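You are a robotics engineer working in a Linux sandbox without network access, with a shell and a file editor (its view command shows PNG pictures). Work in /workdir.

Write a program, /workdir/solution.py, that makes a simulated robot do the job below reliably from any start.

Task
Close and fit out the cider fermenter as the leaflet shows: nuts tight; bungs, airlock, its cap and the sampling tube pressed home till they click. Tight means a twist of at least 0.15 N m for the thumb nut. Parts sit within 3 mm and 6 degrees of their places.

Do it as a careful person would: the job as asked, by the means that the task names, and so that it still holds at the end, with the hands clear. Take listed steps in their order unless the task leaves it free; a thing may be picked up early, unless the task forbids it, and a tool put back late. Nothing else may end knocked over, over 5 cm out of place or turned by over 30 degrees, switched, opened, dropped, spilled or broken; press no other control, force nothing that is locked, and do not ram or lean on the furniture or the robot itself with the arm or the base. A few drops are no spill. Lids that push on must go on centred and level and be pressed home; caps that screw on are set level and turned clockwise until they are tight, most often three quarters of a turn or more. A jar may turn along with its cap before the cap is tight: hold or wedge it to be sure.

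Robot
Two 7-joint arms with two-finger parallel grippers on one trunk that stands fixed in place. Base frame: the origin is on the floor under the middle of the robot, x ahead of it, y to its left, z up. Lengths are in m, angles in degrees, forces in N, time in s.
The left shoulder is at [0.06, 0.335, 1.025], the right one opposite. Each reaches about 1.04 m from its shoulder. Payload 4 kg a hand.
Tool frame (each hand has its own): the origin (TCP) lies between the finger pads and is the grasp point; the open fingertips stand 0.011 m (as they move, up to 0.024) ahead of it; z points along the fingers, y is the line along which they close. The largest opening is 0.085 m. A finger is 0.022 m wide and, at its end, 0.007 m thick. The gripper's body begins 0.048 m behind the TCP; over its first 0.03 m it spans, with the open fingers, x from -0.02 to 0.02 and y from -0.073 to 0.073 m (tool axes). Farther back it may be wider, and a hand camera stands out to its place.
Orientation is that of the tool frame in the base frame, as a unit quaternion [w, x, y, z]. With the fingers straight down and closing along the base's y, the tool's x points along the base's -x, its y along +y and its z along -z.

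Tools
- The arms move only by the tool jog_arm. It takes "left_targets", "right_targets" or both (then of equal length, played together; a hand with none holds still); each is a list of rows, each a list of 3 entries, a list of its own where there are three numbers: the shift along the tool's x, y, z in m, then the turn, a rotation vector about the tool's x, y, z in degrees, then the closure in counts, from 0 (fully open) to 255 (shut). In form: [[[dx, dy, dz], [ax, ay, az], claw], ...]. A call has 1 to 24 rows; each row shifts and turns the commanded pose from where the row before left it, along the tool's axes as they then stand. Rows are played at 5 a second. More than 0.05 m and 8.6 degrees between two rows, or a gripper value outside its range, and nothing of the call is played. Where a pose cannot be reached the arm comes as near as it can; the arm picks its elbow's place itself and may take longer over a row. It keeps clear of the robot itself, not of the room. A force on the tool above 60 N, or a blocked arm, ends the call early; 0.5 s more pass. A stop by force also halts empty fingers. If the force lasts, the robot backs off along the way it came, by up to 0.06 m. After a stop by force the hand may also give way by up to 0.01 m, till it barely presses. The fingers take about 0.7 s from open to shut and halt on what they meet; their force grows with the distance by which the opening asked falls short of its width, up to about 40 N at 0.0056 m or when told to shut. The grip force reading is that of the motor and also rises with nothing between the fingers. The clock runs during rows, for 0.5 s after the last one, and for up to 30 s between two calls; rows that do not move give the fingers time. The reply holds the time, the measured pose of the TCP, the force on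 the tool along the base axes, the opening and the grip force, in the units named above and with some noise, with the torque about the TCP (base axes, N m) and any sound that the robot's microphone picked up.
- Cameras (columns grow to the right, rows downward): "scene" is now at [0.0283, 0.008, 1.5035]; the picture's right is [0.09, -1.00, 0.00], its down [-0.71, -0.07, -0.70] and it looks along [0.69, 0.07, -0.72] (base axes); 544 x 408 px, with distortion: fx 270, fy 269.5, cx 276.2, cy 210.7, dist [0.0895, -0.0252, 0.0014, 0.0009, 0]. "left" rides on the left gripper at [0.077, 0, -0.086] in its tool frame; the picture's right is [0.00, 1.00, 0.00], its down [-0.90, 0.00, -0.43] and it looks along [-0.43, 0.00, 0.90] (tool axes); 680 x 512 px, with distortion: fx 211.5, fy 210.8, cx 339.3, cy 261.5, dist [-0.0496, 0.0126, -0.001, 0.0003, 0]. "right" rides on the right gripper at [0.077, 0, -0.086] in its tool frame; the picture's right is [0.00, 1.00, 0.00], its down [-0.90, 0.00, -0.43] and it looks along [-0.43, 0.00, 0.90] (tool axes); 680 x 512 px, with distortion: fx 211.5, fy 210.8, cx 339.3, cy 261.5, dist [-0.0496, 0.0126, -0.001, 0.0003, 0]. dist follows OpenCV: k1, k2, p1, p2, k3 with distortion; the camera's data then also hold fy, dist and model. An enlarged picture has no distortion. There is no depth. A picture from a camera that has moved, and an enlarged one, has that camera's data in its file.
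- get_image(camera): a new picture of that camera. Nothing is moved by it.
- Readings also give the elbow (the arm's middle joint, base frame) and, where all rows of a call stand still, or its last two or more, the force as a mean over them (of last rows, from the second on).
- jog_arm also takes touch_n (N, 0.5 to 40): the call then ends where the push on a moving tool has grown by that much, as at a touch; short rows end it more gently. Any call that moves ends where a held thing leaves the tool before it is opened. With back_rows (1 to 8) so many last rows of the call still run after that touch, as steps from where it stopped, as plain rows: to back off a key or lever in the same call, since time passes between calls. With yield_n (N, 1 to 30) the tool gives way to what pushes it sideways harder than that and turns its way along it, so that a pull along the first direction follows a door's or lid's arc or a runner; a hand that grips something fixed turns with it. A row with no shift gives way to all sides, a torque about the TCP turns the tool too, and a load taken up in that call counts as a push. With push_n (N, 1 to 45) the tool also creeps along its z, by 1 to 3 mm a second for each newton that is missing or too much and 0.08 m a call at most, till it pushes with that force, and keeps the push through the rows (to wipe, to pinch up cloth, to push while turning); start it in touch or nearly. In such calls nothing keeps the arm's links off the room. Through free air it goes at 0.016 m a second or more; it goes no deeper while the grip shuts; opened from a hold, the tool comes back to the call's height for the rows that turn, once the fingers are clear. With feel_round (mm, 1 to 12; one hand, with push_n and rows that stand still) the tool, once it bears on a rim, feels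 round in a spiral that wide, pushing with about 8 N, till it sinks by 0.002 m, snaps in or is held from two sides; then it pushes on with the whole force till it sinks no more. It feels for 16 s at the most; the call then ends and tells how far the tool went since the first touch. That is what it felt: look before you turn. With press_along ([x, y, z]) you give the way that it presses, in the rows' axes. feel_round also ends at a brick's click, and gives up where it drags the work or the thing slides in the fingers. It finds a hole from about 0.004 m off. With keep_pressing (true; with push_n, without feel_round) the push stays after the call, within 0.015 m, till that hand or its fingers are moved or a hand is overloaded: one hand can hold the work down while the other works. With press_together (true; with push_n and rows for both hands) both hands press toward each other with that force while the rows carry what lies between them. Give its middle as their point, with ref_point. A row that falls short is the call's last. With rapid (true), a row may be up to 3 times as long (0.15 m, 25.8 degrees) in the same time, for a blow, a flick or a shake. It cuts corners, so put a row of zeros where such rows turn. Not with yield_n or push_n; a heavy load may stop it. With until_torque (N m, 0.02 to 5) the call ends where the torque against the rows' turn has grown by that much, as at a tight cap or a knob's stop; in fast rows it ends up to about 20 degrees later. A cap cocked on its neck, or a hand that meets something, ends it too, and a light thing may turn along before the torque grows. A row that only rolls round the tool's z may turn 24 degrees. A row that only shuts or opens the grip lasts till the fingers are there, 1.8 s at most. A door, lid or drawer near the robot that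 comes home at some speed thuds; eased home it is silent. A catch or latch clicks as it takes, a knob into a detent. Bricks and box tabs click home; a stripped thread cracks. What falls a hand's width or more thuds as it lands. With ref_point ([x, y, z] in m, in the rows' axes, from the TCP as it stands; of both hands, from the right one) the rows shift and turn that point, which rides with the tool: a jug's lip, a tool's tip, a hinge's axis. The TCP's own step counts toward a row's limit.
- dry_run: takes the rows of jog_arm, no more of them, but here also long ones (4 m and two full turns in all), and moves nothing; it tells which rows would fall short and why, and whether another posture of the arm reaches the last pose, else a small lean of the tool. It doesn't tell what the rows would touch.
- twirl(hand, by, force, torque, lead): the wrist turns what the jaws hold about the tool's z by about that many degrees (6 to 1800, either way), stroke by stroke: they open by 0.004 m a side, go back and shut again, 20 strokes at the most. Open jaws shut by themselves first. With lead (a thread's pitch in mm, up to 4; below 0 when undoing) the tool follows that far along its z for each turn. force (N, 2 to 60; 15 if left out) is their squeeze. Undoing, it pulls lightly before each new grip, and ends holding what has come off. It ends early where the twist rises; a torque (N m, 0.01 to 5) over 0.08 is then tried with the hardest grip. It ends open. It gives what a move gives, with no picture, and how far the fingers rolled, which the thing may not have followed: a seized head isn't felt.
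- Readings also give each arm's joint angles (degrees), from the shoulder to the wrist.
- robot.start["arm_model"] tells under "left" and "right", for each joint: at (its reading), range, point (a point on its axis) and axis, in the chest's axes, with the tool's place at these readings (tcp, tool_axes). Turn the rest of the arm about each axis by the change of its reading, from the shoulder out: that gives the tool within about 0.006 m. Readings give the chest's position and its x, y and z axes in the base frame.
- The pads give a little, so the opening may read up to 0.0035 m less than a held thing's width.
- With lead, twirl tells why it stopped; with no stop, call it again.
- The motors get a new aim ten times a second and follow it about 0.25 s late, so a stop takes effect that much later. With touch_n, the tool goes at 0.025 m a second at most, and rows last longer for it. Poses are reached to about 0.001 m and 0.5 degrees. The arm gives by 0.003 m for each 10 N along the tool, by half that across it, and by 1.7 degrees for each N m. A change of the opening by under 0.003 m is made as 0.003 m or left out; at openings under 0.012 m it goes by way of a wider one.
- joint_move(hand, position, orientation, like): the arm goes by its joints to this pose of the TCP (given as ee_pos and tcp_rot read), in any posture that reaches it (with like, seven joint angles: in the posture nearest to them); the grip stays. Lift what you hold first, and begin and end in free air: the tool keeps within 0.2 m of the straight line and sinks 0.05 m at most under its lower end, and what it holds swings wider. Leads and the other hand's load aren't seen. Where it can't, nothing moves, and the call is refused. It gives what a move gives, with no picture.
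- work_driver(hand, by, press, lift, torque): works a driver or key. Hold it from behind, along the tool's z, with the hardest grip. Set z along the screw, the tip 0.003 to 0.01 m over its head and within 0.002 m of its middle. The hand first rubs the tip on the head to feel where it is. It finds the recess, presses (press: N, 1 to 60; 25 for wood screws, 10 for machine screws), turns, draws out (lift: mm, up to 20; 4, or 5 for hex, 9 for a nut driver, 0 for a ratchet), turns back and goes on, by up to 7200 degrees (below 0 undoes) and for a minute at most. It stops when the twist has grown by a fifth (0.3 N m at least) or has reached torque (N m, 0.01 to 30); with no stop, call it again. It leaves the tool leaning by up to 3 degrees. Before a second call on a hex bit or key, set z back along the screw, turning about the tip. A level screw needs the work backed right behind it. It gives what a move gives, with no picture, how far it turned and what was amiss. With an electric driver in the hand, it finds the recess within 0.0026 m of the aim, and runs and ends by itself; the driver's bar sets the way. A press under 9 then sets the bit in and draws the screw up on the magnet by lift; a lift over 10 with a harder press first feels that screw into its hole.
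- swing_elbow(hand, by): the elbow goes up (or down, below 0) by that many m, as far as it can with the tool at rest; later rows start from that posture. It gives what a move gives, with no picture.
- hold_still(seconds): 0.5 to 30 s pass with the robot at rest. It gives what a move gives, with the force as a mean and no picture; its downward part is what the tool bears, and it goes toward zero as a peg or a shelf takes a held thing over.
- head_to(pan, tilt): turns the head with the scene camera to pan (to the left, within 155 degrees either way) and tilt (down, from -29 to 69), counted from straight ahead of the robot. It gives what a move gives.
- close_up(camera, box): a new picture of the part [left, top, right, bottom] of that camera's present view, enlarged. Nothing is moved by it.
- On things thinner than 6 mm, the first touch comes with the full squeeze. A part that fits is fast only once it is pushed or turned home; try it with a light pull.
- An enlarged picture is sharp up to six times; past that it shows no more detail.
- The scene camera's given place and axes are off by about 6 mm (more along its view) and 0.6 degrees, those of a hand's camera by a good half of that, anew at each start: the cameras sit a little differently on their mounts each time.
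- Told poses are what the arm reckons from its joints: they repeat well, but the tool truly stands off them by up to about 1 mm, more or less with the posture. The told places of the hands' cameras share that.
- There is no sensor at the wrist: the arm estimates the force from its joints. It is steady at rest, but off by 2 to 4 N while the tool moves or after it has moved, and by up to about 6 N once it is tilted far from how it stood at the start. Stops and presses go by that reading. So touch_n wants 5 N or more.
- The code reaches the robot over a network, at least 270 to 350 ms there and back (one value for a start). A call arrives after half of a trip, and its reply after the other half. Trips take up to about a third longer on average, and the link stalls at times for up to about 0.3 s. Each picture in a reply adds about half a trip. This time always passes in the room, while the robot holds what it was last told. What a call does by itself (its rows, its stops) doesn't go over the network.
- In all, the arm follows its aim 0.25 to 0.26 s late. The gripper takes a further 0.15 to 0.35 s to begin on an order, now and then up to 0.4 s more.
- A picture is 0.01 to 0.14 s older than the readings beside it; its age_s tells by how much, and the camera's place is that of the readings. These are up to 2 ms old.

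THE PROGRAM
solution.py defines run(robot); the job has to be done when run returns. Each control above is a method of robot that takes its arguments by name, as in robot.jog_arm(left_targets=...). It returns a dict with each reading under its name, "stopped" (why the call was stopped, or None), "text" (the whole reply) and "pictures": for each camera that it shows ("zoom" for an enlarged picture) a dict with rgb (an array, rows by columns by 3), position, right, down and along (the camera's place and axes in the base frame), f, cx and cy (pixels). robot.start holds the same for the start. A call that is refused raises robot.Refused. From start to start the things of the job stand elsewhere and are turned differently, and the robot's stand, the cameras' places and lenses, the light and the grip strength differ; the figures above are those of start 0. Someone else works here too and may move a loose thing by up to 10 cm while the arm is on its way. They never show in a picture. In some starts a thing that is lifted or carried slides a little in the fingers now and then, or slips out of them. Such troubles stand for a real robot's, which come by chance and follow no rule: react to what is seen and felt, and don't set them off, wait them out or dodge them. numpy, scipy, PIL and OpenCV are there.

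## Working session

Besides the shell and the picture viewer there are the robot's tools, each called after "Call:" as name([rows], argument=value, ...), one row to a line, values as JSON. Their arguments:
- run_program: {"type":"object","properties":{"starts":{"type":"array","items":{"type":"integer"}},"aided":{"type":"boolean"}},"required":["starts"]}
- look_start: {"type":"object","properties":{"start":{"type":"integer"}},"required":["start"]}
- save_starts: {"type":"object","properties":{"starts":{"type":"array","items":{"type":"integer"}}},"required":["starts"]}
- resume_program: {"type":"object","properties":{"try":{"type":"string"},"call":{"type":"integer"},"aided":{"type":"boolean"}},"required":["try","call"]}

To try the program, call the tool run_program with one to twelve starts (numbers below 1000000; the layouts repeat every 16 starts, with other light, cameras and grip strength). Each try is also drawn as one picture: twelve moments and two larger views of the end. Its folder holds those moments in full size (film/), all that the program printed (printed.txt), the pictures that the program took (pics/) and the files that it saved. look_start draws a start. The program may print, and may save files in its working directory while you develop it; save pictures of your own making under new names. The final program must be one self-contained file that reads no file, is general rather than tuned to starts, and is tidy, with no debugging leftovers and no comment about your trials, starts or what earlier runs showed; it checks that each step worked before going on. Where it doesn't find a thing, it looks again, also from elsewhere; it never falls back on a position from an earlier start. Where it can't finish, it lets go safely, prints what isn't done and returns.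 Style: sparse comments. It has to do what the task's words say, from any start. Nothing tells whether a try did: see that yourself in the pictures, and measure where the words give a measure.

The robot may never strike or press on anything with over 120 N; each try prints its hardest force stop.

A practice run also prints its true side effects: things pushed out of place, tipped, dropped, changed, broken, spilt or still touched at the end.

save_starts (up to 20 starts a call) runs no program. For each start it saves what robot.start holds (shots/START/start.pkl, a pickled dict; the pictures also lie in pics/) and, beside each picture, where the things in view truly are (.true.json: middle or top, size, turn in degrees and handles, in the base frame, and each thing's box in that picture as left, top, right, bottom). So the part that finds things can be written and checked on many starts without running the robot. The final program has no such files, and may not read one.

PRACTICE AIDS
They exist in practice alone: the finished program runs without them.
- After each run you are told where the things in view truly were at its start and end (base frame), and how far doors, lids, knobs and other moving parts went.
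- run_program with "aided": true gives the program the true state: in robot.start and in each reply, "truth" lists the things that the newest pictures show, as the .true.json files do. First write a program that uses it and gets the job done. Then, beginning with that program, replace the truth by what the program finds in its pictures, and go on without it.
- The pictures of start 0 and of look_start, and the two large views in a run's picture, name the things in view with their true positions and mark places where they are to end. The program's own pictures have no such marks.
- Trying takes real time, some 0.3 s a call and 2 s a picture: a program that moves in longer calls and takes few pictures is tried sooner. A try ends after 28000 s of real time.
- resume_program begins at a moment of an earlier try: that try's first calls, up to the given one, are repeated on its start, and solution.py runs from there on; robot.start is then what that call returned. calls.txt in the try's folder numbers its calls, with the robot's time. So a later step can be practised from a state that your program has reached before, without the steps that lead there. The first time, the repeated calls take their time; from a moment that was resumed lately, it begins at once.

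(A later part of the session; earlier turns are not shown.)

```bash
cd /workdir && cat src/c_parts.py src/d_fit.py
```

```text
# ---------------------------------------------------------------- the things of the job

SEAT, LID_LEVEL, STUD_TOP, BOARD = 0.1456, 0.1546, 0.172, 0.010
STUDS = np.array([[-0.083, 0, 0], [0.083, 0, 0]])
LID_PLATE, PORT_TOP, PLUG, BUNG_HEIGHT = 0.008, 0.0185, 0.014, 0.027
PORTS = {"red": (90, 16.5, 11.0), "blue": (210, 14.8, 9.4), "yellow": (330, 13.05, 7.7)}
BOARD_HALF = np.array([0.135, 0.14])
HOLDERS = {"red": (-105, 19, 11.5), "blue": (-53, 17, 9.9), "yellow": (-1, 15.7, 8.2)}
NUTS = ("first nut", "second nut")


def port_at(colour):
    return 0.031 * heading(float(PORTS[colour][0]))


def make_jar():
    flange = Slab(eared_disc(70, 14, 83, 80), 131.8, 145.6, "white", bore=62)
    rim = Round([(48.7, 131.8), (66, 131.8), (66, 148.6), (62.5, 148.6), (60.7, 146.6), (60.7, 145.6), (48.7, 145.6)],
                "white", quiet=(0, 1, 4), lines=[(66, 145.6)])
    pin = Round([(0, 145.6), (3.86, 145.6), (3.86, 172), (2.5, 175), (0, 175)], "black", (0, 80), quiet=(2,))
    pieces = [flange, rim, pin, rod(64, 0, 130, plain=True)]
    for at in STUDS[:, :2] * 1000:
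        stud = [(0, 154.6), (3, 154.6), (3, 170.4), (2, 171.9), (0, 171.9)]
        pieces += [rod(9, 145.6, 154.6, at=at), Round(stud, at=at, quiet=(2,), lines=[(3, 160.9)])]
    return Shape(*pieces)


def make_lid():
    pieces = [Slab(eared_disc(66, 14, 83, 80), 0, 8.1, "white")]
    for colour, (_, outer, inner) in PORTS.items():
        collar = [(inner, 8.1), (outer, 8.1), (outer, 18.5), (inner + 0.8, 18.5), (inner, 17.7)]
        pieces.append(Round(collar, at=port_at(colour)[:2] * 1000, quiet=(0, 3), lines=[(outer, 12.5)]))
    for at, r in (((-83, 0), 3.64), ((83, 0), 3.64), ((0, 80), 4.6)):
        pieces.append(Round([(r, 7), (r + 1, 7), (r + 1, 8.1), (r, 8.1)], at=at, quiet=(0, 1, 2)))
    return Shape(*pieces)


def make_board(*posts):
    corners = BOARD_HALF * [[-1, -1], [1, -1], [1, 1], [-1, 1]] * 1000
    pieces = [Round([(bore, 10), (r, 10), (r, top), (bore, top)], "wood", at, quiet=(0,)) for at, r, bore, top in posts]
    return Shape(Slab(corners, 0, 10, "board"), *pieces)


def make_bung(colour, head, bore):
    plug = PORTS[colour][2]
    profile = [(bore, 0), (plug - 1.8, 0), (plug, 6), (plug, 14), (head, 14), (head, 26), (head - 1, 27),
               (bore + 1.5, 27), (bore, 25.1)]
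    return Shape(Round(profile, colour, quiet=(0,)))


def make_shapes():
    nut = Shape(Round([(3.3, 0), (7, 0), (7, 6), (3.3, 6)], "brass", quiet=(3,)),
                Round([(3.3, 6), (12.9, 6), (12.9, 18), (3.3, 18)], "black", quiet=(0,)))
    body = [(0, 0), (2.4, 0), (4, 2.6), (4, 23), (6.7, 23), (16, 29), (16, 66), (14.5, 66), (14.5, 32), (4, 32),
            (4, 71.2), (2.6, 74), (0, 74)]
    shapes = {
        "jar": make_jar(),
        "lid board": make_board(*[((x, -95), r, bore, 25) for x, r, bore in HOLDERS.values()]),
        "airlock board": make_board(((-95, 0), 11, 4.5, 80), ((-95, 90), 9.6, 2.8, 80), ((-95, -90), 11.5, 4.8, 34)),
        "lid": make_lid(),
        "seal ring": Shape(Round([(50.3, 0), (60.2, 0), (60.2, 8.8), (50.3, 8.8)], "orange")),
        "airlock cap": Shape(Round([(16.4, 0), (19.5, 0), (19.5, 22.6), (18.1, 24), (0, 24), (0, 21), (16.4, 21)], "red")),
        "red bung": make_bung("red", 15, 4.45),
        "blue bung": make_bung("blue", 12.9, 2.4),
        "yellow bung": make_bung("yellow", 11.3, 3.9),
        "bell": Shape(Round([(8.4, 0), (9.6, 0), (9.6, 34), (0, 34), (0, 31), (8.4, 31)], "green", lines=[(9.6, 31)])),
        "sampling tube": Shape(Round([(0, 0), (2.4, 0), (3.5, 2.5), (3.5, 88), (0, 88)], quiet=(3,)),
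                               Round([(0, 88), (8, 88), (8, 107), (5, 110), (0, 110)], "black"),
                               Round([(0, 110), (3.6, 110), (3.6, 114.5), (2.6, 120), (0, 120)])),
        "airlock body": Shape(Round(body, "grey", quiet=(2, 8, 9, 10), lines=[(16, 32)])),
        "thermometer": Shape(rod(2, 0, 96), rod(5, 96, 104), rod(19, 104, 116, colour="metal")),
    }
    return {**shapes, **{name: nut for name in NUTS}}


# ---------------------------------------------------------------- fitting shapes to pictures

# Ranges of log(red / green), log(green / blue) and log brightness, all against white.
COLOURS = {
    "red": (0.7, 9, -0.4, 0.42, -3, 1), "orange": (0.5, 1.4, 0.3, 1.3, -2.2, 1), "yellow": (0, 0.55, 0.62, 9, -2, 1),
    "green": (-9, -0.18, 0.05, 2, -2.8, 1), "blue": (-9, 0, -9, -0.3, -3, 1), "black": (-0.3, 0.3, -0.35, 0.25, -9, -1.0),
    "brass": (0.1, 0.9, 0.3, 9, -3, 1), "grey": (-0.3, -0.01, -0.2, 0.1, -1.2, 1), "metal": (-0.15, 0.14, -0.15, 0.15, -1.5, 1),
    "white": (-0.08, 0.07, -0.1, 0.09, -0.8, 1), "board": (0.01, 0.15, 0.1, 0.3, -1.2, 0.5), "wood": (0.1, 0.45, 0.17, 0.7, -1.6, 0.5),
    "cloth": (0.35, 9, -0.3, 0.2, -2.2, 1),
}


def hues(rgb):
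    red, green, blue = np.moveaxis(np.log(rgb.astype(np.float32) + 6), -1, 0)
    return np.stack([red - green, green - blue, np.maximum(np.maximum(red, green), blue)], -1)


def sample(image, uv):
    uv = uv.astype(np.float32)
    flat = uv.reshape(len(uv), -1, 2)
    out = cv2.remap(image, flat[..., 0], flat[..., 1], cv2.INTER_LINEAR, borderMode=cv2.BORDER_REPLICATE)
    return out.reshape(uv.shape[:-1] + image.shape[2:])


class View:
    """An enlarged picture and the pose of its camera."""

    def __init__(self, camera, picture, mount, hands=(), white=None):
        self.camera, self.rgb, self.white = camera, picture["rgb"], white
        self.hands = self.screens = list(hands)
        axes = np.column_stack([picture[k] for k in ("right", "down", "along")])
        self.T = pose(Rotation.from_matrix(axes).as_matrix(), picture["position"]) @ mount
        self.f, self.centre = picture["f"], np.array([picture["cx"], picture["cy"]])
        self.size = np.array(self.rgb.shape[1::-1])
        self.tone = cv2.GaussianBlur(np.log(self.rgb.astype(np.float32) + 20), (0, 0), 0.7)
        self.hues = hues(cv2.GaussianBlur(self.rgb, (0, 0), 1.0))
        self.grains, self.masks = {}, {}

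    @property
    def eye(self):
        return self.T[:3, 3]

    def project(self, P):
        X = (P - self.eye) @ self.T[:3, :3]
        return self.centre + self.f * X[..., :2] / np.maximum(X[..., 2:], 1e-3)

    def ray(self, uv):
        xy = (uv - self.centre) / self.f
        return unit(np.concatenate([xy, np.ones_like(xy[..., :1])], -1) @ self.T[:3, :3].T)

    def on_level(self, uv, z):
        d = self.ray(uv)
        return self.eye + d * (z - self.eye[2]) / np.minimum(d[..., 2:], -1e-3)

    def pixel(self, P):
        """The size of a pixel at that place."""
        return max((P - self.eye) @ self.T[:3, 2], 0.02) / self.f

    def like(self, colour):
        if colour not in self.masks:
            low, high = np.reshape(COLOURS[colour], (3, 2)).T + self.white
            inside = np.minimum(self.hues - low, high - self.hues).min(-1)
            self.masks[colour] = np.clip(0.5 + inside / 0.04, 0, 1).astype(np.float32)
        return self.masks[colour]

    def covered(self, screens):
        """The pixels that these things take up."""
        mask = np.zeros(self.rgb.shape[:2], np.uint8)
        for shape, T in screens:
            for corners in apply(T, shape.corners) if isinstance(shape, Gripper) else shape.lumps(T):
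                if ((corners - self.eye) @ self.T[:3, 2]).max() > 0.01:
                    cv2.fillConvexPoly(mask, cv2.convexHull(np.clip(self.project(corners), -9e3, 9e3).astype(np.int32)), 1)
        return mask > 0

    def grain(self, blur):
        """How strongly edges run which way, as two pictures of the doubled angle."""
        blur = 1.4 ** round(np.log(max(blur, 1.0)) / np.log(1.4))
        if blur not in self.grains:
            tone = cv2.GaussianBlur(self.tone, (0, 0), min(blur / 2, 1.5))
            gx, gy = (cv2.Sobel(tone, cv2.CV_32F, *d, scale=1 / 8) for d in ((1, 0), (0, 1)))
            xx, xy, yy = ((a * b).sum(-1) for a, b in ((gx, gx), (gx, gy), (gy, gy)))
            field = np.dstack([xx - yy, 2 * xy]) / (xx + yy + 0.02 ** 2)[..., None]
            self.grains[blur] = cv2.GaussianBlur(field, (0, 0), blur) * max(blur / 2, 1.0)
        return self.grains[blur]

    def framed(self, uv, border=2):
        return np.all((uv > border) & (uv < self.size - 1 - border), -1)

    def shows(self, P):
        seen = self.framed(self.project(P))
        for shape, T in self.screens:
            back = inv(T)
            seen[seen] = ~shape.hides(apply(back, P[seen]), apply(back, self.eye))
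        return seen


def outline(view, shape, T, count=150):
    """Edge points that the view should show, where they fall in it, and the normals there."""
    spacing = max(shape.radius * 6 / count, 2.5 * view.pixel(apply(T, shape.middle)))
    points, tangents = shape.edges(apply(inv(T), view.eye), spacing)
    P, D = apply(T, points), tangents @ T[:3, :3].T
    seen = view.shows(P)
    P, D = P[seen], D[seen]
    uv = view.project(P)
    step = view.project(P + D * spacing) - uv
    length = norm(step) * view.pixel(apply(T, shape.middle))
    return P, uv, unit(step) @ [[0, 1], [-1, 0]], length


def nearest_edges(view, uv, normals, reach):
    """Offset along each normal to the likeliest edge, and how clear that edge is."""
    steps = np.arange(-int(reach) - 3, int(reach) + 4.0)
    across = normals @ [[0, 1], [-1, 0]]
    line = uv[:, None] + steps[:, None] * normals[:, None]
    a, b, c = [sample(view.tone, line + s * across[:, None]) for s in (-1.5, 0, 1.5)]
    tone = (a + b + c) / 3
    slope = norm(tone[:, 2:] - tone[:, :-2]) / 2
    skew = norm(c - a)[:, 1:-1] / 3
    mid = slope[:, 1:-1]
    clear = np.maximum(mid - 1.5 * skew[:, 1:-1], 0)
    clear = clear ** 2 / (clear ** 2 + 0.025 ** 2)
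    peak = (mid >= slope[:, :-2]) & (mid > slope[:, 2:])
    merit = peak * clear * mid ** 0.3 * np.exp(-0.5 * (steps[2:-2] / (0.6 * reach)) ** 2)
    k, rows = merit.argmax(1), np.arange(len(uv))
    before, at, after = slope[rows, k], slope[rows, k + 1], slope[rows, k + 2]
    fine = np.clip(0.5 * (after - before) / np.maximum(2 * at - before - after, 1e-6), -0.5, 0.5)
    return steps[2:-2][k] + fine, clear[rows, k] * peak[rows, k]


def doubled(normals):
    return np.stack([normals[..., 0] ** 2 - normals[..., 1] ** 2, 2 * normals[..., 0] * normals[..., 1]], -1)


def best_shift(view, shape, T, reach, depth=0.0):
    """The shift, up to the reach across the view and the depth along it, that lays the shape best on the edges."""
    _, uv, normals, length = outline(view, shape, T)
    if len(uv) < 5:
        return np.zeros(3)
    middle = apply(T, shape.middle)
    pixel, centre, away = view.pixel(middle), view.project(middle), middle - view.eye
    steps = np.linspace(-1, 1, 25) * reach / pixel
    grid = np.stack(np.meshgrid(steps, steps), -1).reshape(-1, 2)
    grain, found = view.grain(0.7 * (steps[1] - steps[0])), []
    for farther in np.linspace(-1, 1, 7) * depth / norm(away) if depth else [0.0]:
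        match = np.sum(sample(grain, centre + (uv - centre) / (1 + farther) + grid[:, None]) * doubled(normals), -1) @ length
        match *= 1 - 0.1 * (norm(grid) / steps[-1]) ** 2
        found.append((match.max(), farther * away + view.T[:3, :2] @ grid[match.argmax()] * pixel))
    return max(found, key=lambda f: f[0])[1]


def twist(T, change, about):
    return shifted(turned(T, Rotation.from_rotvec(change[3:]).as_matrix(), about), change[:3])


def doubt(shift, tilt, turn=None, axes=np.eye(3)):
    """Weights that tie a pose to its first guess; shifts in m and angles in degrees, along the axes."""
    angles = np.radians(np.ones(3) * (tilt if turn is None else [tilt, tilt, turn]))
    W = np.zeros((6, 6))
    W[:3, :3] = axes @ np.diag(1 / (np.ones(3) * shift) ** 2) @ axes.T
    W[3:, 3:] = axes @ np.diag(1 / angles ** 2) @ axes.T
    return W


class Fit:
    """Moves a shape till its edges lie on those of the pictures.

    Each view may shift a little; with mounts, the cameras' seats are corrected too."""

    SLACK = {"left": 0.0005, "right": 0.0005, "scene": 0.002}

    def __init__(self, shape, T, views, ties, reaches=(3, 2, 1.2, 0.7, 0.5, 0.5), slack=1.0, mounts=None,
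                 search=0.0, count=150):
        self.shape, self.views, self.T = shape, views, T
        cameras = sorted({v.camera for v in views}) if mounts else []
        size = 6 + 3 * len(views) + 6 * len(cameras)
        shifts = [slice(6 + 3 * k, 9 + 3 * k) for k in range(len(views))]
        seats = {c: slice(size - 6 * k - 6, size - 6 * k) for k, c in enumerate(cameras)}
        prior, x = np.zeros((size, size)), np.zeros(size)
        prior[:6, :6] = ties
        for view, k in zip(views, shifts):
            prior[k, k] = np.eye(3) / (slack * self.SLACK[view.camera]) ** 2
        for camera, k in seats.items():
            prior[k, k] = doubt(0.006, 0.6) if camera == "scene" else doubt(0.003, 0.35)
        told = [v.T for v in views]
        if search:
            for view, k in zip(views, shifts):
                x[k] = -best_shift(view, shape, T, search, search)
                view.T = shifted(view.T, x[k])
        for reach in reaches:
            H, g = prior.copy(), -prior @ x
            for view, k in zip(views, shifts):
                P, J, off, weight = self.measure(view, reach / 1000, count)
                rows = np.zeros((len(P), size))
                rows[:, :6] = np.hstack([J, np.cross(P - apply(self.T, shape.middle), J)])
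                rows[:, k] = -J
                if mounts:
                    R = view.T[:3, :3]
                    rows[:, seats[view.camera]] = -np.hstack([J @ R, np.cross(P - view.eye, J) @ R])
                H += rows.T @ (rows * weight[:, None])
                g += rows.T @ (off * weight)
            step = np.linalg.solve(H, g)
            x += step
            self.T = twist(self.T, step[:6], apply(self.T, shape.middle))
            for view, first, k in zip(views, told, shifts):
                seat = twist(np.eye(4), x[seats[view.camera]], np.zeros(3)) if mounts else np.eye(4)
                view.T = shifted(first @ seat, x[k])
        self.spread = np.linalg.inv(H)[:6, :6]
        self.judge(count)
        self.poses = [v.T for v in views]
        for view, first in zip(views, told):
            view.T = first
        for camera, k in seats.items():
            mounts[camera] = mounts[camera] @ twist(np.eye(4), x[k], np.zeros(3))

    def measure(self, view, reach, count):
        P, uv, normals, length = outline(view, self.shape, self.T, count)
        if len(P) < 5:
            return np.zeros((0, 3)), np.zeros((0, 3)), np.zeros(0), np.zeros(0)
        pixel = view.pixel(apply(self.T, self.shape.middle))
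        reach = max(reach / pixel, 2.0)
        off, clear = nearest_edges(view, uv, normals, reach)
        depth = (P - view.eye) @ view.T[:3, 2]
        J = np.column_stack([normals, -np.sum(normals * (uv - view.centre), 1) / view.f])
        J = J @ view.T[:3, :3].T * (view.f / depth)[:, None]
        noise = max(1.2, 0.0003 / pixel, 0.25 * reach)
        weight = clear * length / length.max() / (1 + (off / (0.4 * reach)) ** 2) / noise ** 2
        return P, J, off, weight

    def judge(self, count):
        """Share of the edges that were found in each view, and the net length that they explain."""
        self.shares, self.lengths = [], []
        for view in self.views:
            P, uv, normals, length = outline(view, self.shape, self.T, count)
            found = np.zeros(len(P))
            if len(P):
                close = max(0.0003 / view.pixel(apply(self.T, self.shape.middle)), 0.9)
                off, clear = nearest_edges(view, uv, normals, 2 * close)
                found = clear * np.exp(-0.5 * (off / close) ** 2)
            self.lengths.append(length.sum())
            self.shares.append(found @ length / max(length.sum(), 1e-9))
        self.share = np.dot(self.shares, self.lengths) / max(sum(self.lengths), 1e-9)
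        self.score = (self.share - 0.4) * sum(self.lengths)

    def keep(self):
        """Leaves the views where they agree with the shape."""
        for view, T in zip(self.views, self.poses):
            view.T = T
        return self
```

```bash
cd /workdir && cat src/e_find.py src/f_rig.py src/g_paths.py
```

```text
# ---------------------------------------------------------------- finding shapes in pictures

def agreement(view, shape, poses, blur, screened=False):
    """How well edges and colours of the picture bear out each of some like poses, and how much of the shape shows."""
    first = poses[0]
    points, tangents, patches, colours = shape.sketch(apply(inv(first), view.eye))
    P, pixel = apply(first, points), view.pixel(apply(first, shape.middle))
    step = view.project(P + 0.001 * tangents @ first[:3, :3].T) - view.project(P)
    weights, shades = norm(step) / norm(step).sum(), np.full(len(patches), 1 / max(len(patches), 1))
    if screened:
        weights, shades = weights * view.shows(P), shades * view.shows(apply(first, patches))
    uv = view.project(apply(poses, points))
    edges = (np.sum(sample(view.grain(blur / pixel), uv) * doubled(unit(step)), -1) * view.framed(uv)) @ -weights
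    uv, colour = view.project(apply(poses, patches)), np.zeros(len(poses))
    for name in set(colours):
        k = colours == name
        colour += (sample(view.like(name), uv[:, k]) * view.framed(uv[:, k])) @ shades[k]
    return edges, colour, shades.sum()


def attitudes(shape, eye):
    """Ways in which a shape may stand or lie; a round one shows the same side to the eye in all."""
    if not shape.round:
        return rot(UP, np.arange(0, 360, 6.0))
    flat = shape.radius > 3 * shape.height
    step = 15 if shape.height > 0.05 else 30
    rings = [(8, 60)] if flat else [(25, 45), (55, 30), (85, step), (110, 30)]
    axes = np.vstack([UP, *([] if flat else [-UP]), *[-sight(np.arange(0, 360.0, s), np.full(360 // s, t)) for t, s in rings]])
    across = unit(np.cross(axes, eye + 1e-6))
    return np.stack([np.cross(across, axes), across, axes], -1)


def sight(towards, slant):
    """The direction that looks down, slanted towards an azimuth."""
    slant = np.radians(slant)[..., None]
    return heading(np.asarray(towards, float)) * np.sin(slant) - UP * np.cos(slant)


def guesses(view, shape, supports, taken):
    """Likely poses of a shape, with their merits. Supports are levels and tests of where they lie."""
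    main, centre = shape.main, view.on_level(view.size / 2, supports[0][0])
    pixel, grid = view.pixel(centre), max(0.002, main.radius / 18)
    width = int(1.6 * main.radius / pixel) | 1
    dense = cv2.blur(view.like(main.colour) * ~taken, (width, width))
    stride = max(int(grid / pixel), 1)
    seeds = np.argwhere(dense[::stride, ::stride] > max(0.06, 0.4 * min(dense.max(), 0.4)))[:, ::-1] * float(stride)
    tiles, found = (seeds * (3, 2) // view.size) @ (1, 3), []
    for tile in np.unique(tiles):
        uv = seeds[tiles == tile]
        uv = uv[np.argsort(norm(uv - uv.mean(0)))]
        for R in attitudes(shape, view.eye - view.on_level(uv[0], supports[0][0])):
            rest = -((shape.skin(0.004) - main.middle) @ R[2]).min()
            places = [view.on_level(uv, level + rest) for level, _ in supports]
            places = np.vstack([p[there(p)] for p, (_, there) in zip(places, supports)])
            if len(places):
                poses = pose(R, places - R @ main.middle)
                edges, colour, _ = agreement(view, shape, poses, 0.7 * grid)
                merit = (edges + 0.3) * colour
                found += [(merit[k], poses[k]) for k in {merit.argmax(), np.argmax(merit * (norm(places - places[merit.argmax()]) > main.radius))}]
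    return found


def distinct(shape, found, count):
    """The best guesses that differ from each other, at most three at one place."""
    kept = []
    for merit, T in sorted(found, key=lambda f: -f[0]):
        near = [K for K in kept if norm(apply(K, shape.main.middle) - apply(T, shape.main.middle)) < 0.8 * shape.main.radius]
        k = 2 if shape.round else 0
        if merit > 0.2 and len(near) < 3 and len(kept) < count and all(angle(K[:3, k], T[:3, k]) > 40 for K in near):
            kept.append(T)
    return kept


def home_in(shape, T, views, reach=0.006):
    """Random steps, smaller and smaller, towards the pose that suits all views best."""
    dice = np.random.default_rng(1)
    for size in reach * np.array([1, 0.6, 0.35, 0.2]):
        pivot, steps = apply(T, shape.main.middle), dice.normal(size=(150, 3))
        steps[0] = 0
        for turning in (False, True):
            if turning:
                free = steps - np.outer(steps @ T[:3, 2], T[:3, 2]) if shape.round else steps * UP
                turns = Rotation.from_rotvec(free * min(size / shape.main.radius * 0.8, 0.3)).as_matrix()
                poses = turned(T, turns, apply(T, shape.main.middle))
            else:
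                poses = shifted(np.tile(T, (len(steps), 1, 1)), steps * size * (1, 1, 1 if shape.round else 0.4))
            scores = [agreement(view, shape, poses, max(size / 2, 0.001), True) for view in views]
            T = poses[np.argmax(sum(edges + 0.7 * colour for edges, colour, _ in scores))]
    return T


# ---------------------------------------------------------------- the robot

def fingertip(gap):
    """How far the fingertips stand ahead of the TCP."""
    return 0.024 - 0.057 + np.sqrt(0.057 ** 2 - (gap / 2 - 0.006) ** 2)


class Gripper:
    """Boxes round the fingers, the palm, the camera and the wrist, in the tool frame."""

    def __init__(self, gap, camera=True):
        g, tip = gap / 2, fingertip(gap)
        finger = [[-0.011, g, tip - 0.038, 0.011, g + 0.007, tip],
                  [-0.0135, g + 0.002, tip - 0.052, 0.0135, g + 0.018, tip - 0.034],
                  [-0.0195, g - 0.004, tip - 0.078, 0.0195, g + 0.027, tip - 0.048]]
        boxes = np.array(finger + [[a, -e, c, d, -b, f] for a, b, c, d, e, f in finger])
        body = [[-0.02, -0.063 - g / 4, -0.105, 0.02, 0.063 + g / 4, -0.05],
                [-0.036, -0.043, -0.15, 0.036, 0.043, -0.08],
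                [-0.058, -0.025, -0.125, -0.02, 0.025, -0.076],
                [-0.045, -0.045, -0.35, 0.045, 0.045, -0.14]]
        lens = [[0.02, -0.025, -0.13, 0.102, 0.025, -0.076], [0.02, -0.048, -0.175, 0.085, 0.048, -0.128]]
        boxes = np.vstack([boxes, body] + lens * camera)
        self.centres, self.halves = (boxes[:, :3] + boxes[:, 3:]) / 2, (boxes[:, 3:] - boxes[:, :3]) / 2
        signs = np.array([[x, y, z] for x in (-1, 1) for y in (-1, 1) for z in (-1, 1)])
        self.corners = self.centres[:, None] + self.halves[:, None] * signs

    def distances(self, points):
        """From each box to the nearest of the points."""
        out = np.abs(points[:, None] - self.centres) - self.halves
        return (norm(np.maximum(out, 0)) + np.minimum(out.max(-1), 0)).min(0, initial=1.0)

    def hides(self, points, eye):
        rays = (eye - points)[:, None] + 1e-12
        a = (self.centres - self.halves - 0.0005 - points[:, None]) / rays
        b = (self.centres + self.halves + 0.0005 - points[:, None]) / rays
        enter, leave = np.minimum(a, b).max(-1), np.maximum(a, b).min(-1)
        return ((enter < leave) & (leave > 0) & (enter < 1)).any(1)


def hand_balls(gap):
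    """Balls (x, y, z, radius) that cover the hand, in the tool frame."""
    g, tip = gap / 2, fingertip(gap)
    half = [[0, g + 0.004, tip - 0.01, 0.015], [0, g + 0.008, tip - 0.032, 0.018], [0, g + 0.012, tip - 0.06, 0.026],
            [0, 0.045, -0.08, 0.033], [0.06, 0.025, -0.15, 0.036]]
    middle = [[0, 0, z, 0.05] for z in (-0.09, -0.13, -0.175, -0.22, -0.265, -0.31)]
    middle += [[0.078, 0, -0.1, 0.034], [-0.04, 0, -0.1, 0.034]]
    return np.array(half + [[x, -y, z, r] for x, y, z, r in half] + middle)


class Rig:
    """The robot's controls, in poses of the base frame."""

    def __init__(self, robot):
        self.robot, self.state = robot, robot.start
        self.arms = {hand: Arm(hand, robot.start) for hand in HANDS}
        self.claw = {hand: 0 for hand in HANDS}
        self.lenses = robot.start["pictures"]
        self.mounts = {camera: np.eye(4) for camera in self.lenses}
        self.whites = {camera: None for camera in self.lenses}

    def call(self, name, **arguments):
        reply = getattr(self.robot, name)(**arguments)
        if "time" in reply:
            self.state = reply
        return reply

    def tool(self, hand):
        w, x, y, z = self.state[hand + "_tcp_rot"]
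        return pose(Rotation.from_quat([x, y, z, w]).as_matrix(), self.state[hand + "_ee_pos"])

    def joints(self, hand):
        return np.array(self.state[hand + "_joint angles"], float)

    def gap(self, hand):
        return float(self.state[hand + "_finger_gap"])

    def force(self, hand):
        return np.array(self.state[hand + "_wrist_force"], float)

    def rows(self, hand, path, step=0.04, first=None):
        A, rows = self.tool(hand) if first is None else first, []
        for B in path:
            D = inv(A) @ B
            count = int(max(norm(D[:3, 3]) / step, np.degrees(norm(rotvec(D[:3, :3]))) / 8)) + 1
            stops = [between(A, B, k / count) for k in range(count + 1)]
            for D in (inv(P) @ Q for P, Q in zip(stops, stops[1:])):
                rows.append([D[:3, 3].tolist(), np.degrees(rotvec(D[:3, :3])).tolist(), self.claw[hand]])
            A = B
        return rows

    def play(self, hand, rows, **options):
        for k in range(0, len(rows), 24):
            reply = self.call("jog_arm", **{hand + "_targets": rows[k:k + 24]}, **options)
            if reply["stopped"]:
                break
        return reply

    def still(self, hand, count):
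        return [[[0, 0, 0], [0, 0, 0], self.claw[hand]]] * count

    def slide(self, hand, *path, step=0.04, **options):
        return self.play(hand, self.rows(hand, path, step), **options)

    def open_to(self, hand, gap):
        self.claw[hand] = int(np.clip(round(255 * (1 - gap / MAX_GAP)), 0, 255))
        return self.play(hand, self.still(hand, 2))

    def swing(self, hand, T, joints):
        x, y, z, w = Rotation.from_matrix(T[:3, :3]).as_quat()
        return self.call("joint_move", hand=hand, position=T[:3, 3].tolist(), orientation=[w, x, y, z], like=joints.tolist())

    def camera_pose(self, camera):
        if camera in HANDS:
            return self.tool(camera) @ pose(CAMERA_AXES, CAMERA_AT)
        lens = self.lenses[camera]
        return pose(np.column_stack([lens[k] for k in ("right", "down", "along")]), lens["position"])

    def picture(self, camera, points, border=0.01):
        """An enlarged view round the points, or None if they lie outside the camera's sight."""
        lens, X = self.lenses[camera], apply(inv(self.camera_pose(camera)), np.atleast_2d(points))
        if X[:, 2].min() < 0.02:
            return None
        xy = X[:, :2] / X[:, 2:]
        r2 = np.minimum(np.sum(xy ** 2, 1, keepdims=True), 3.5)
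        uv = [lens["cx"], lens["cy"]] + lens["f"] * xy * (1 + lens["dist"][0] * r2 + lens["dist"][1] * r2 ** 2)
        size, middle = np.array(lens["rgb"].shape[1::-1]), (uv.min(0) + uv.max(0)) / 2
        if np.any((middle < 0) | (middle > size)):
            return None
        share = np.clip(((np.ptp(uv, axis=0) + 2 * lens["f"] * border / X[:, 2].mean()) / size).max(), 1 / 6, 0.95)
        corner = np.clip(middle - share * size / 2, 0, size * (1 - share))
        box = [int(v) for v in (*corner, *(corner + share * size))]
        picture = self.call("close_up", camera=camera, box=box)["pictures"]["zoom"]
        hands = [(Gripper(self.gap(hand), hand != camera), self.tool(hand)) for hand in HANDS]
        return View(camera, picture, self.mounts[camera], hands, self.whites[camera])


# ---------------------------------------------------------------- getting about

class Thing:
    def __init__(self, name, shape, T):
        self.name, self.shape, self.T = name, shape, T

    @property
    def points(self):
        return apply(self.T, self.shape.skin(0.004))

    @property
    def middle(self):
        return apply(self.T, self.shape.middle)


class Mover(Rig):
    """Moves the arms so that they keep off the table and what stands on it."""

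    MARGIN = 0.025

    def __init__(self, robot):
        super().__init__(robot)
        self.things, self.clutter, self.table = {}, {}, None
        self.held = {hand: None for hand in HANDS}
        self.dice = np.random.default_rng(0)

    def obstacles(self, *without):
        clouds = [t.points for name, t in self.things.items() if name not in without]
        return np.vstack(clouds + list(self.clutter.values()) + [np.zeros((1, 3))])

    def balls(self, hand, joints, gap=None):
        """Centres and radii of balls that cover the arm and its load, in each posture."""
        T, elbow, wrist = self.arms[hand].forward(joints)
        balls = hand_balls(self.gap(hand) if gap is None else gap)
        if self.held[hand]:
            load = self.held[hand].points
            load = load[np.unique(np.round(load / 0.02), axis=0, return_index=True)[1]]
            balls = np.vstack([balls, np.column_stack([load, np.full(len(load), 0.008)])])
        shoulder = self.arms[hand].shoulder
        links = [wrist + s * (elbow - wrist) for s in np.linspace(0.15, 1, 6)] + [elbow + s * (shoulder - elbow) for s in (0.2, 0.4)]
        centres = np.concatenate([apply(T, balls[:, :3]), np.stack(links, 1)], 1)
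        return centres, np.concatenate([balls[:, 3], np.full(len(links), 0.055)])

    def room_for(self, hand, other_at=None):
        """A function that tells how much room the arm has in each of some postures."""
        tree = cKDTree(self.obstacles())
        other = OTHER[hand]
        others, sizes = self.balls(other, (self.joints(other) if other_at is None else other_at)[None])

        def room(joints, gap=None):
            centres, radii = self.balls(hand, joints, gap)
            free = np.minimum(tree.query(centres, distance_upper_bound=0.12)[0], 0.12)
            free = np.minimum(free, centres[..., 2] - self.table)
            free = np.minimum(free, (norm(centres[:, :, None] - others[0]) - sizes).min(-1) - 0.015)
            trunk = np.maximum(centres[..., 0] - 0.15, np.abs(centres[..., 1]) - 0.2)
            return (np.minimum(free, trunk) - radii).min(1)
        return room

    def way_is_clear(self, hand, postures, room, ends):
        way = np.vstack([np.linspace(a, b, int(np.abs(b - a).max() / 2.5) + 2) for a, b in zip(postures, postures[1:])])
        tcp = self.arms[hand].forward(way)[0][:, :3, 3]
        if self.held[hand] and tcp[:, 0].min() < min(tcp[0, 0], tcp[-1, 0], 0.58) - 0.03:
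            return False
        need = np.minimum(ends[0] + 0.25 * norm(tcp - tcp[0]), ends[1] + 0.25 * norm(tcp - tcp[-1]))
        need = np.minimum(need - 0.003, self.MARGIN)
        return (room(way[::5]) > need[::5]).all() and (room(way) > need).all()

    def ways(self, hand, goal):
        """Clear ways through joint space, the short ones first."""
        arm, start, room = self.arms[hand], self.joints(hand), self.room_for(hand)
        ends = room(np.array([start, goal]))
        if self.way_is_clear(hand, [start, goal], room, ends):
            yield [goal]
        for spread, stops in ((8, 1), (20, 1), (15, 2), (35, 2)):
            shares = np.sort(self.dice.uniform(0.0, 1.0, (150, stops, 1)), 1)
            vias = start + shares * (goal - start) + spread * self.dice.normal([0, -0.8, 0, 0, 0, 0, 0], 1, (150, stops, 7))
            vias = np.clip(vias, arm.limits[:, 0] + 6, arm.limits[:, 1] - 6)
            options = [[start, *via, goal] for via in vias if room(via).min() > self.MARGIN]
            for postures in sorted(options, key=lambda p: np.abs(np.diff(p, axis=0)).max(1).sum() + 0.2 * np.abs(np.diff(p, axis=0)).sum()):
                if self.way_is_clear(hand, postures, room, ends):
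                    yield postures[1:]

    def legs(self, hand, a, b):
        """Splits a straight way in joint space into legs that stay near their chords."""
        tcp = self.arms[hand].forward(np.linspace(a, b, 15))[0][:, :3, 3]
        if norm(tcp - np.linspace(tcp[0], tcp[-1], 15)).max() < 0.14 and tcp[:, 2].min() > min(tcp[0, 2], tcp[-1, 2]) - 0.03:
            return [b]
        return self.legs(hand, a, (a + b) / 2) + self.legs(hand, (a + b) / 2, b)

    def travel(self, hand, T, goal=None, alone=False):
        """Moves through joint space; the other arm makes way if it has to."""
        arm = self.arms[hand]
        if goal is None:
            goal, cost = (x[0] for x in arm.solve(T, self.joints(hand)))
            if not np.isfinite(cost):
                raise Trouble(f"the {hand} hand cannot reach its goal")
        if not alone:
            way, aside = np.linspace(self.joints(hand), goal, 12)[2:], self.parking(OTHER[hand])[1]
            if np.any(self.room_for(hand)(way) < np.minimum(self.room_for(hand, aside)(way) - 0.001, self.MARGIN)):
                self.park(OTHER[hand])
        for _ in range(4):
            start = self.joints(hand)
            way = next(self.ways(hand, goal), None)
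            if way is None:
                break
            stops = [q for a, b in zip([start] + way, way) for q in self.legs(hand, a, b)]
            try:
                for q in stops:
                    reply = self.swing(hand, T if q is stops[-1] else arm.forward(q)[0], q)
                    if reply["stopped"]:
                        raise Trouble(f"the {hand} arm was stopped on its way: {reply['stopped']}")
                return
            except self.robot.Refused:
                continue
        raise Trouble(f"no clear way for the {hand} arm")

    def look(self, hand, target, sights, distances, spread=0.0, faults=None):
        """Brings the hand's camera to look at the target along one of the sights; faults weigh against each."""
        sights = np.atleast_2d(sights)
        faults = np.zeros(len(sights)) if faults is None else faults
        half = np.degrees(np.arctan(spread / min(distances)))
        poses, costs = [], []
        for line, fault in zip(sights, faults):
            base = rot(line, np.arange(0, 360, 30.0)) @ tool_axes(azimuth(line), angle(line, -UP))
            for aim in np.unique(np.clip([0, 20, 40], half - 18, max(40 - half, half - 18))):
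                R = base @ rot([0, 1, 0], aim)
                poses += [pose(R, target - d * line - R @ CAMERA_AT) for d in distances]
                costs += [np.full(len(R), fault + 4 * (d - distances[0])) for d in distances]
        poses = np.vstack(poses)
        joints, cost = self.arms[hand].solve(poses, self.joints(hand))
        cost += np.concatenate(costs)
        order = np.argsort(cost)[:min(np.isfinite(cost).sum(), 600)]
        if len(order):
            order = order[self.room_for(hand, self.parking(OTHER[hand])[1])(joints[order], MAX_GAP) > self.MARGIN]
        if not len(order):
            raise Trouble(f"the {hand} hand finds no place to look from")
        free = self.room_for(hand)(joints[order], MAX_GAP) > self.MARGIN
        best = order[np.argmin(cost[order] + 1.5 * ~free)]
        self.travel(hand, poses[best], joints[best])

    def parking(self, hand):
        T = pose(tool_axes(-15.0 * SIDE[hand], 35.0), [0.5, 0.52 * SIDE[hand], self.table + 0.36])
        return T, self.arms[hand].solve(T)[0][0]

    def park(self, hand):
        T, joints = self.parking(hand)
        if np.abs(self.joints(hand) - joints).max() > 8:
            self.travel(hand, T, joints, alone=True)
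```

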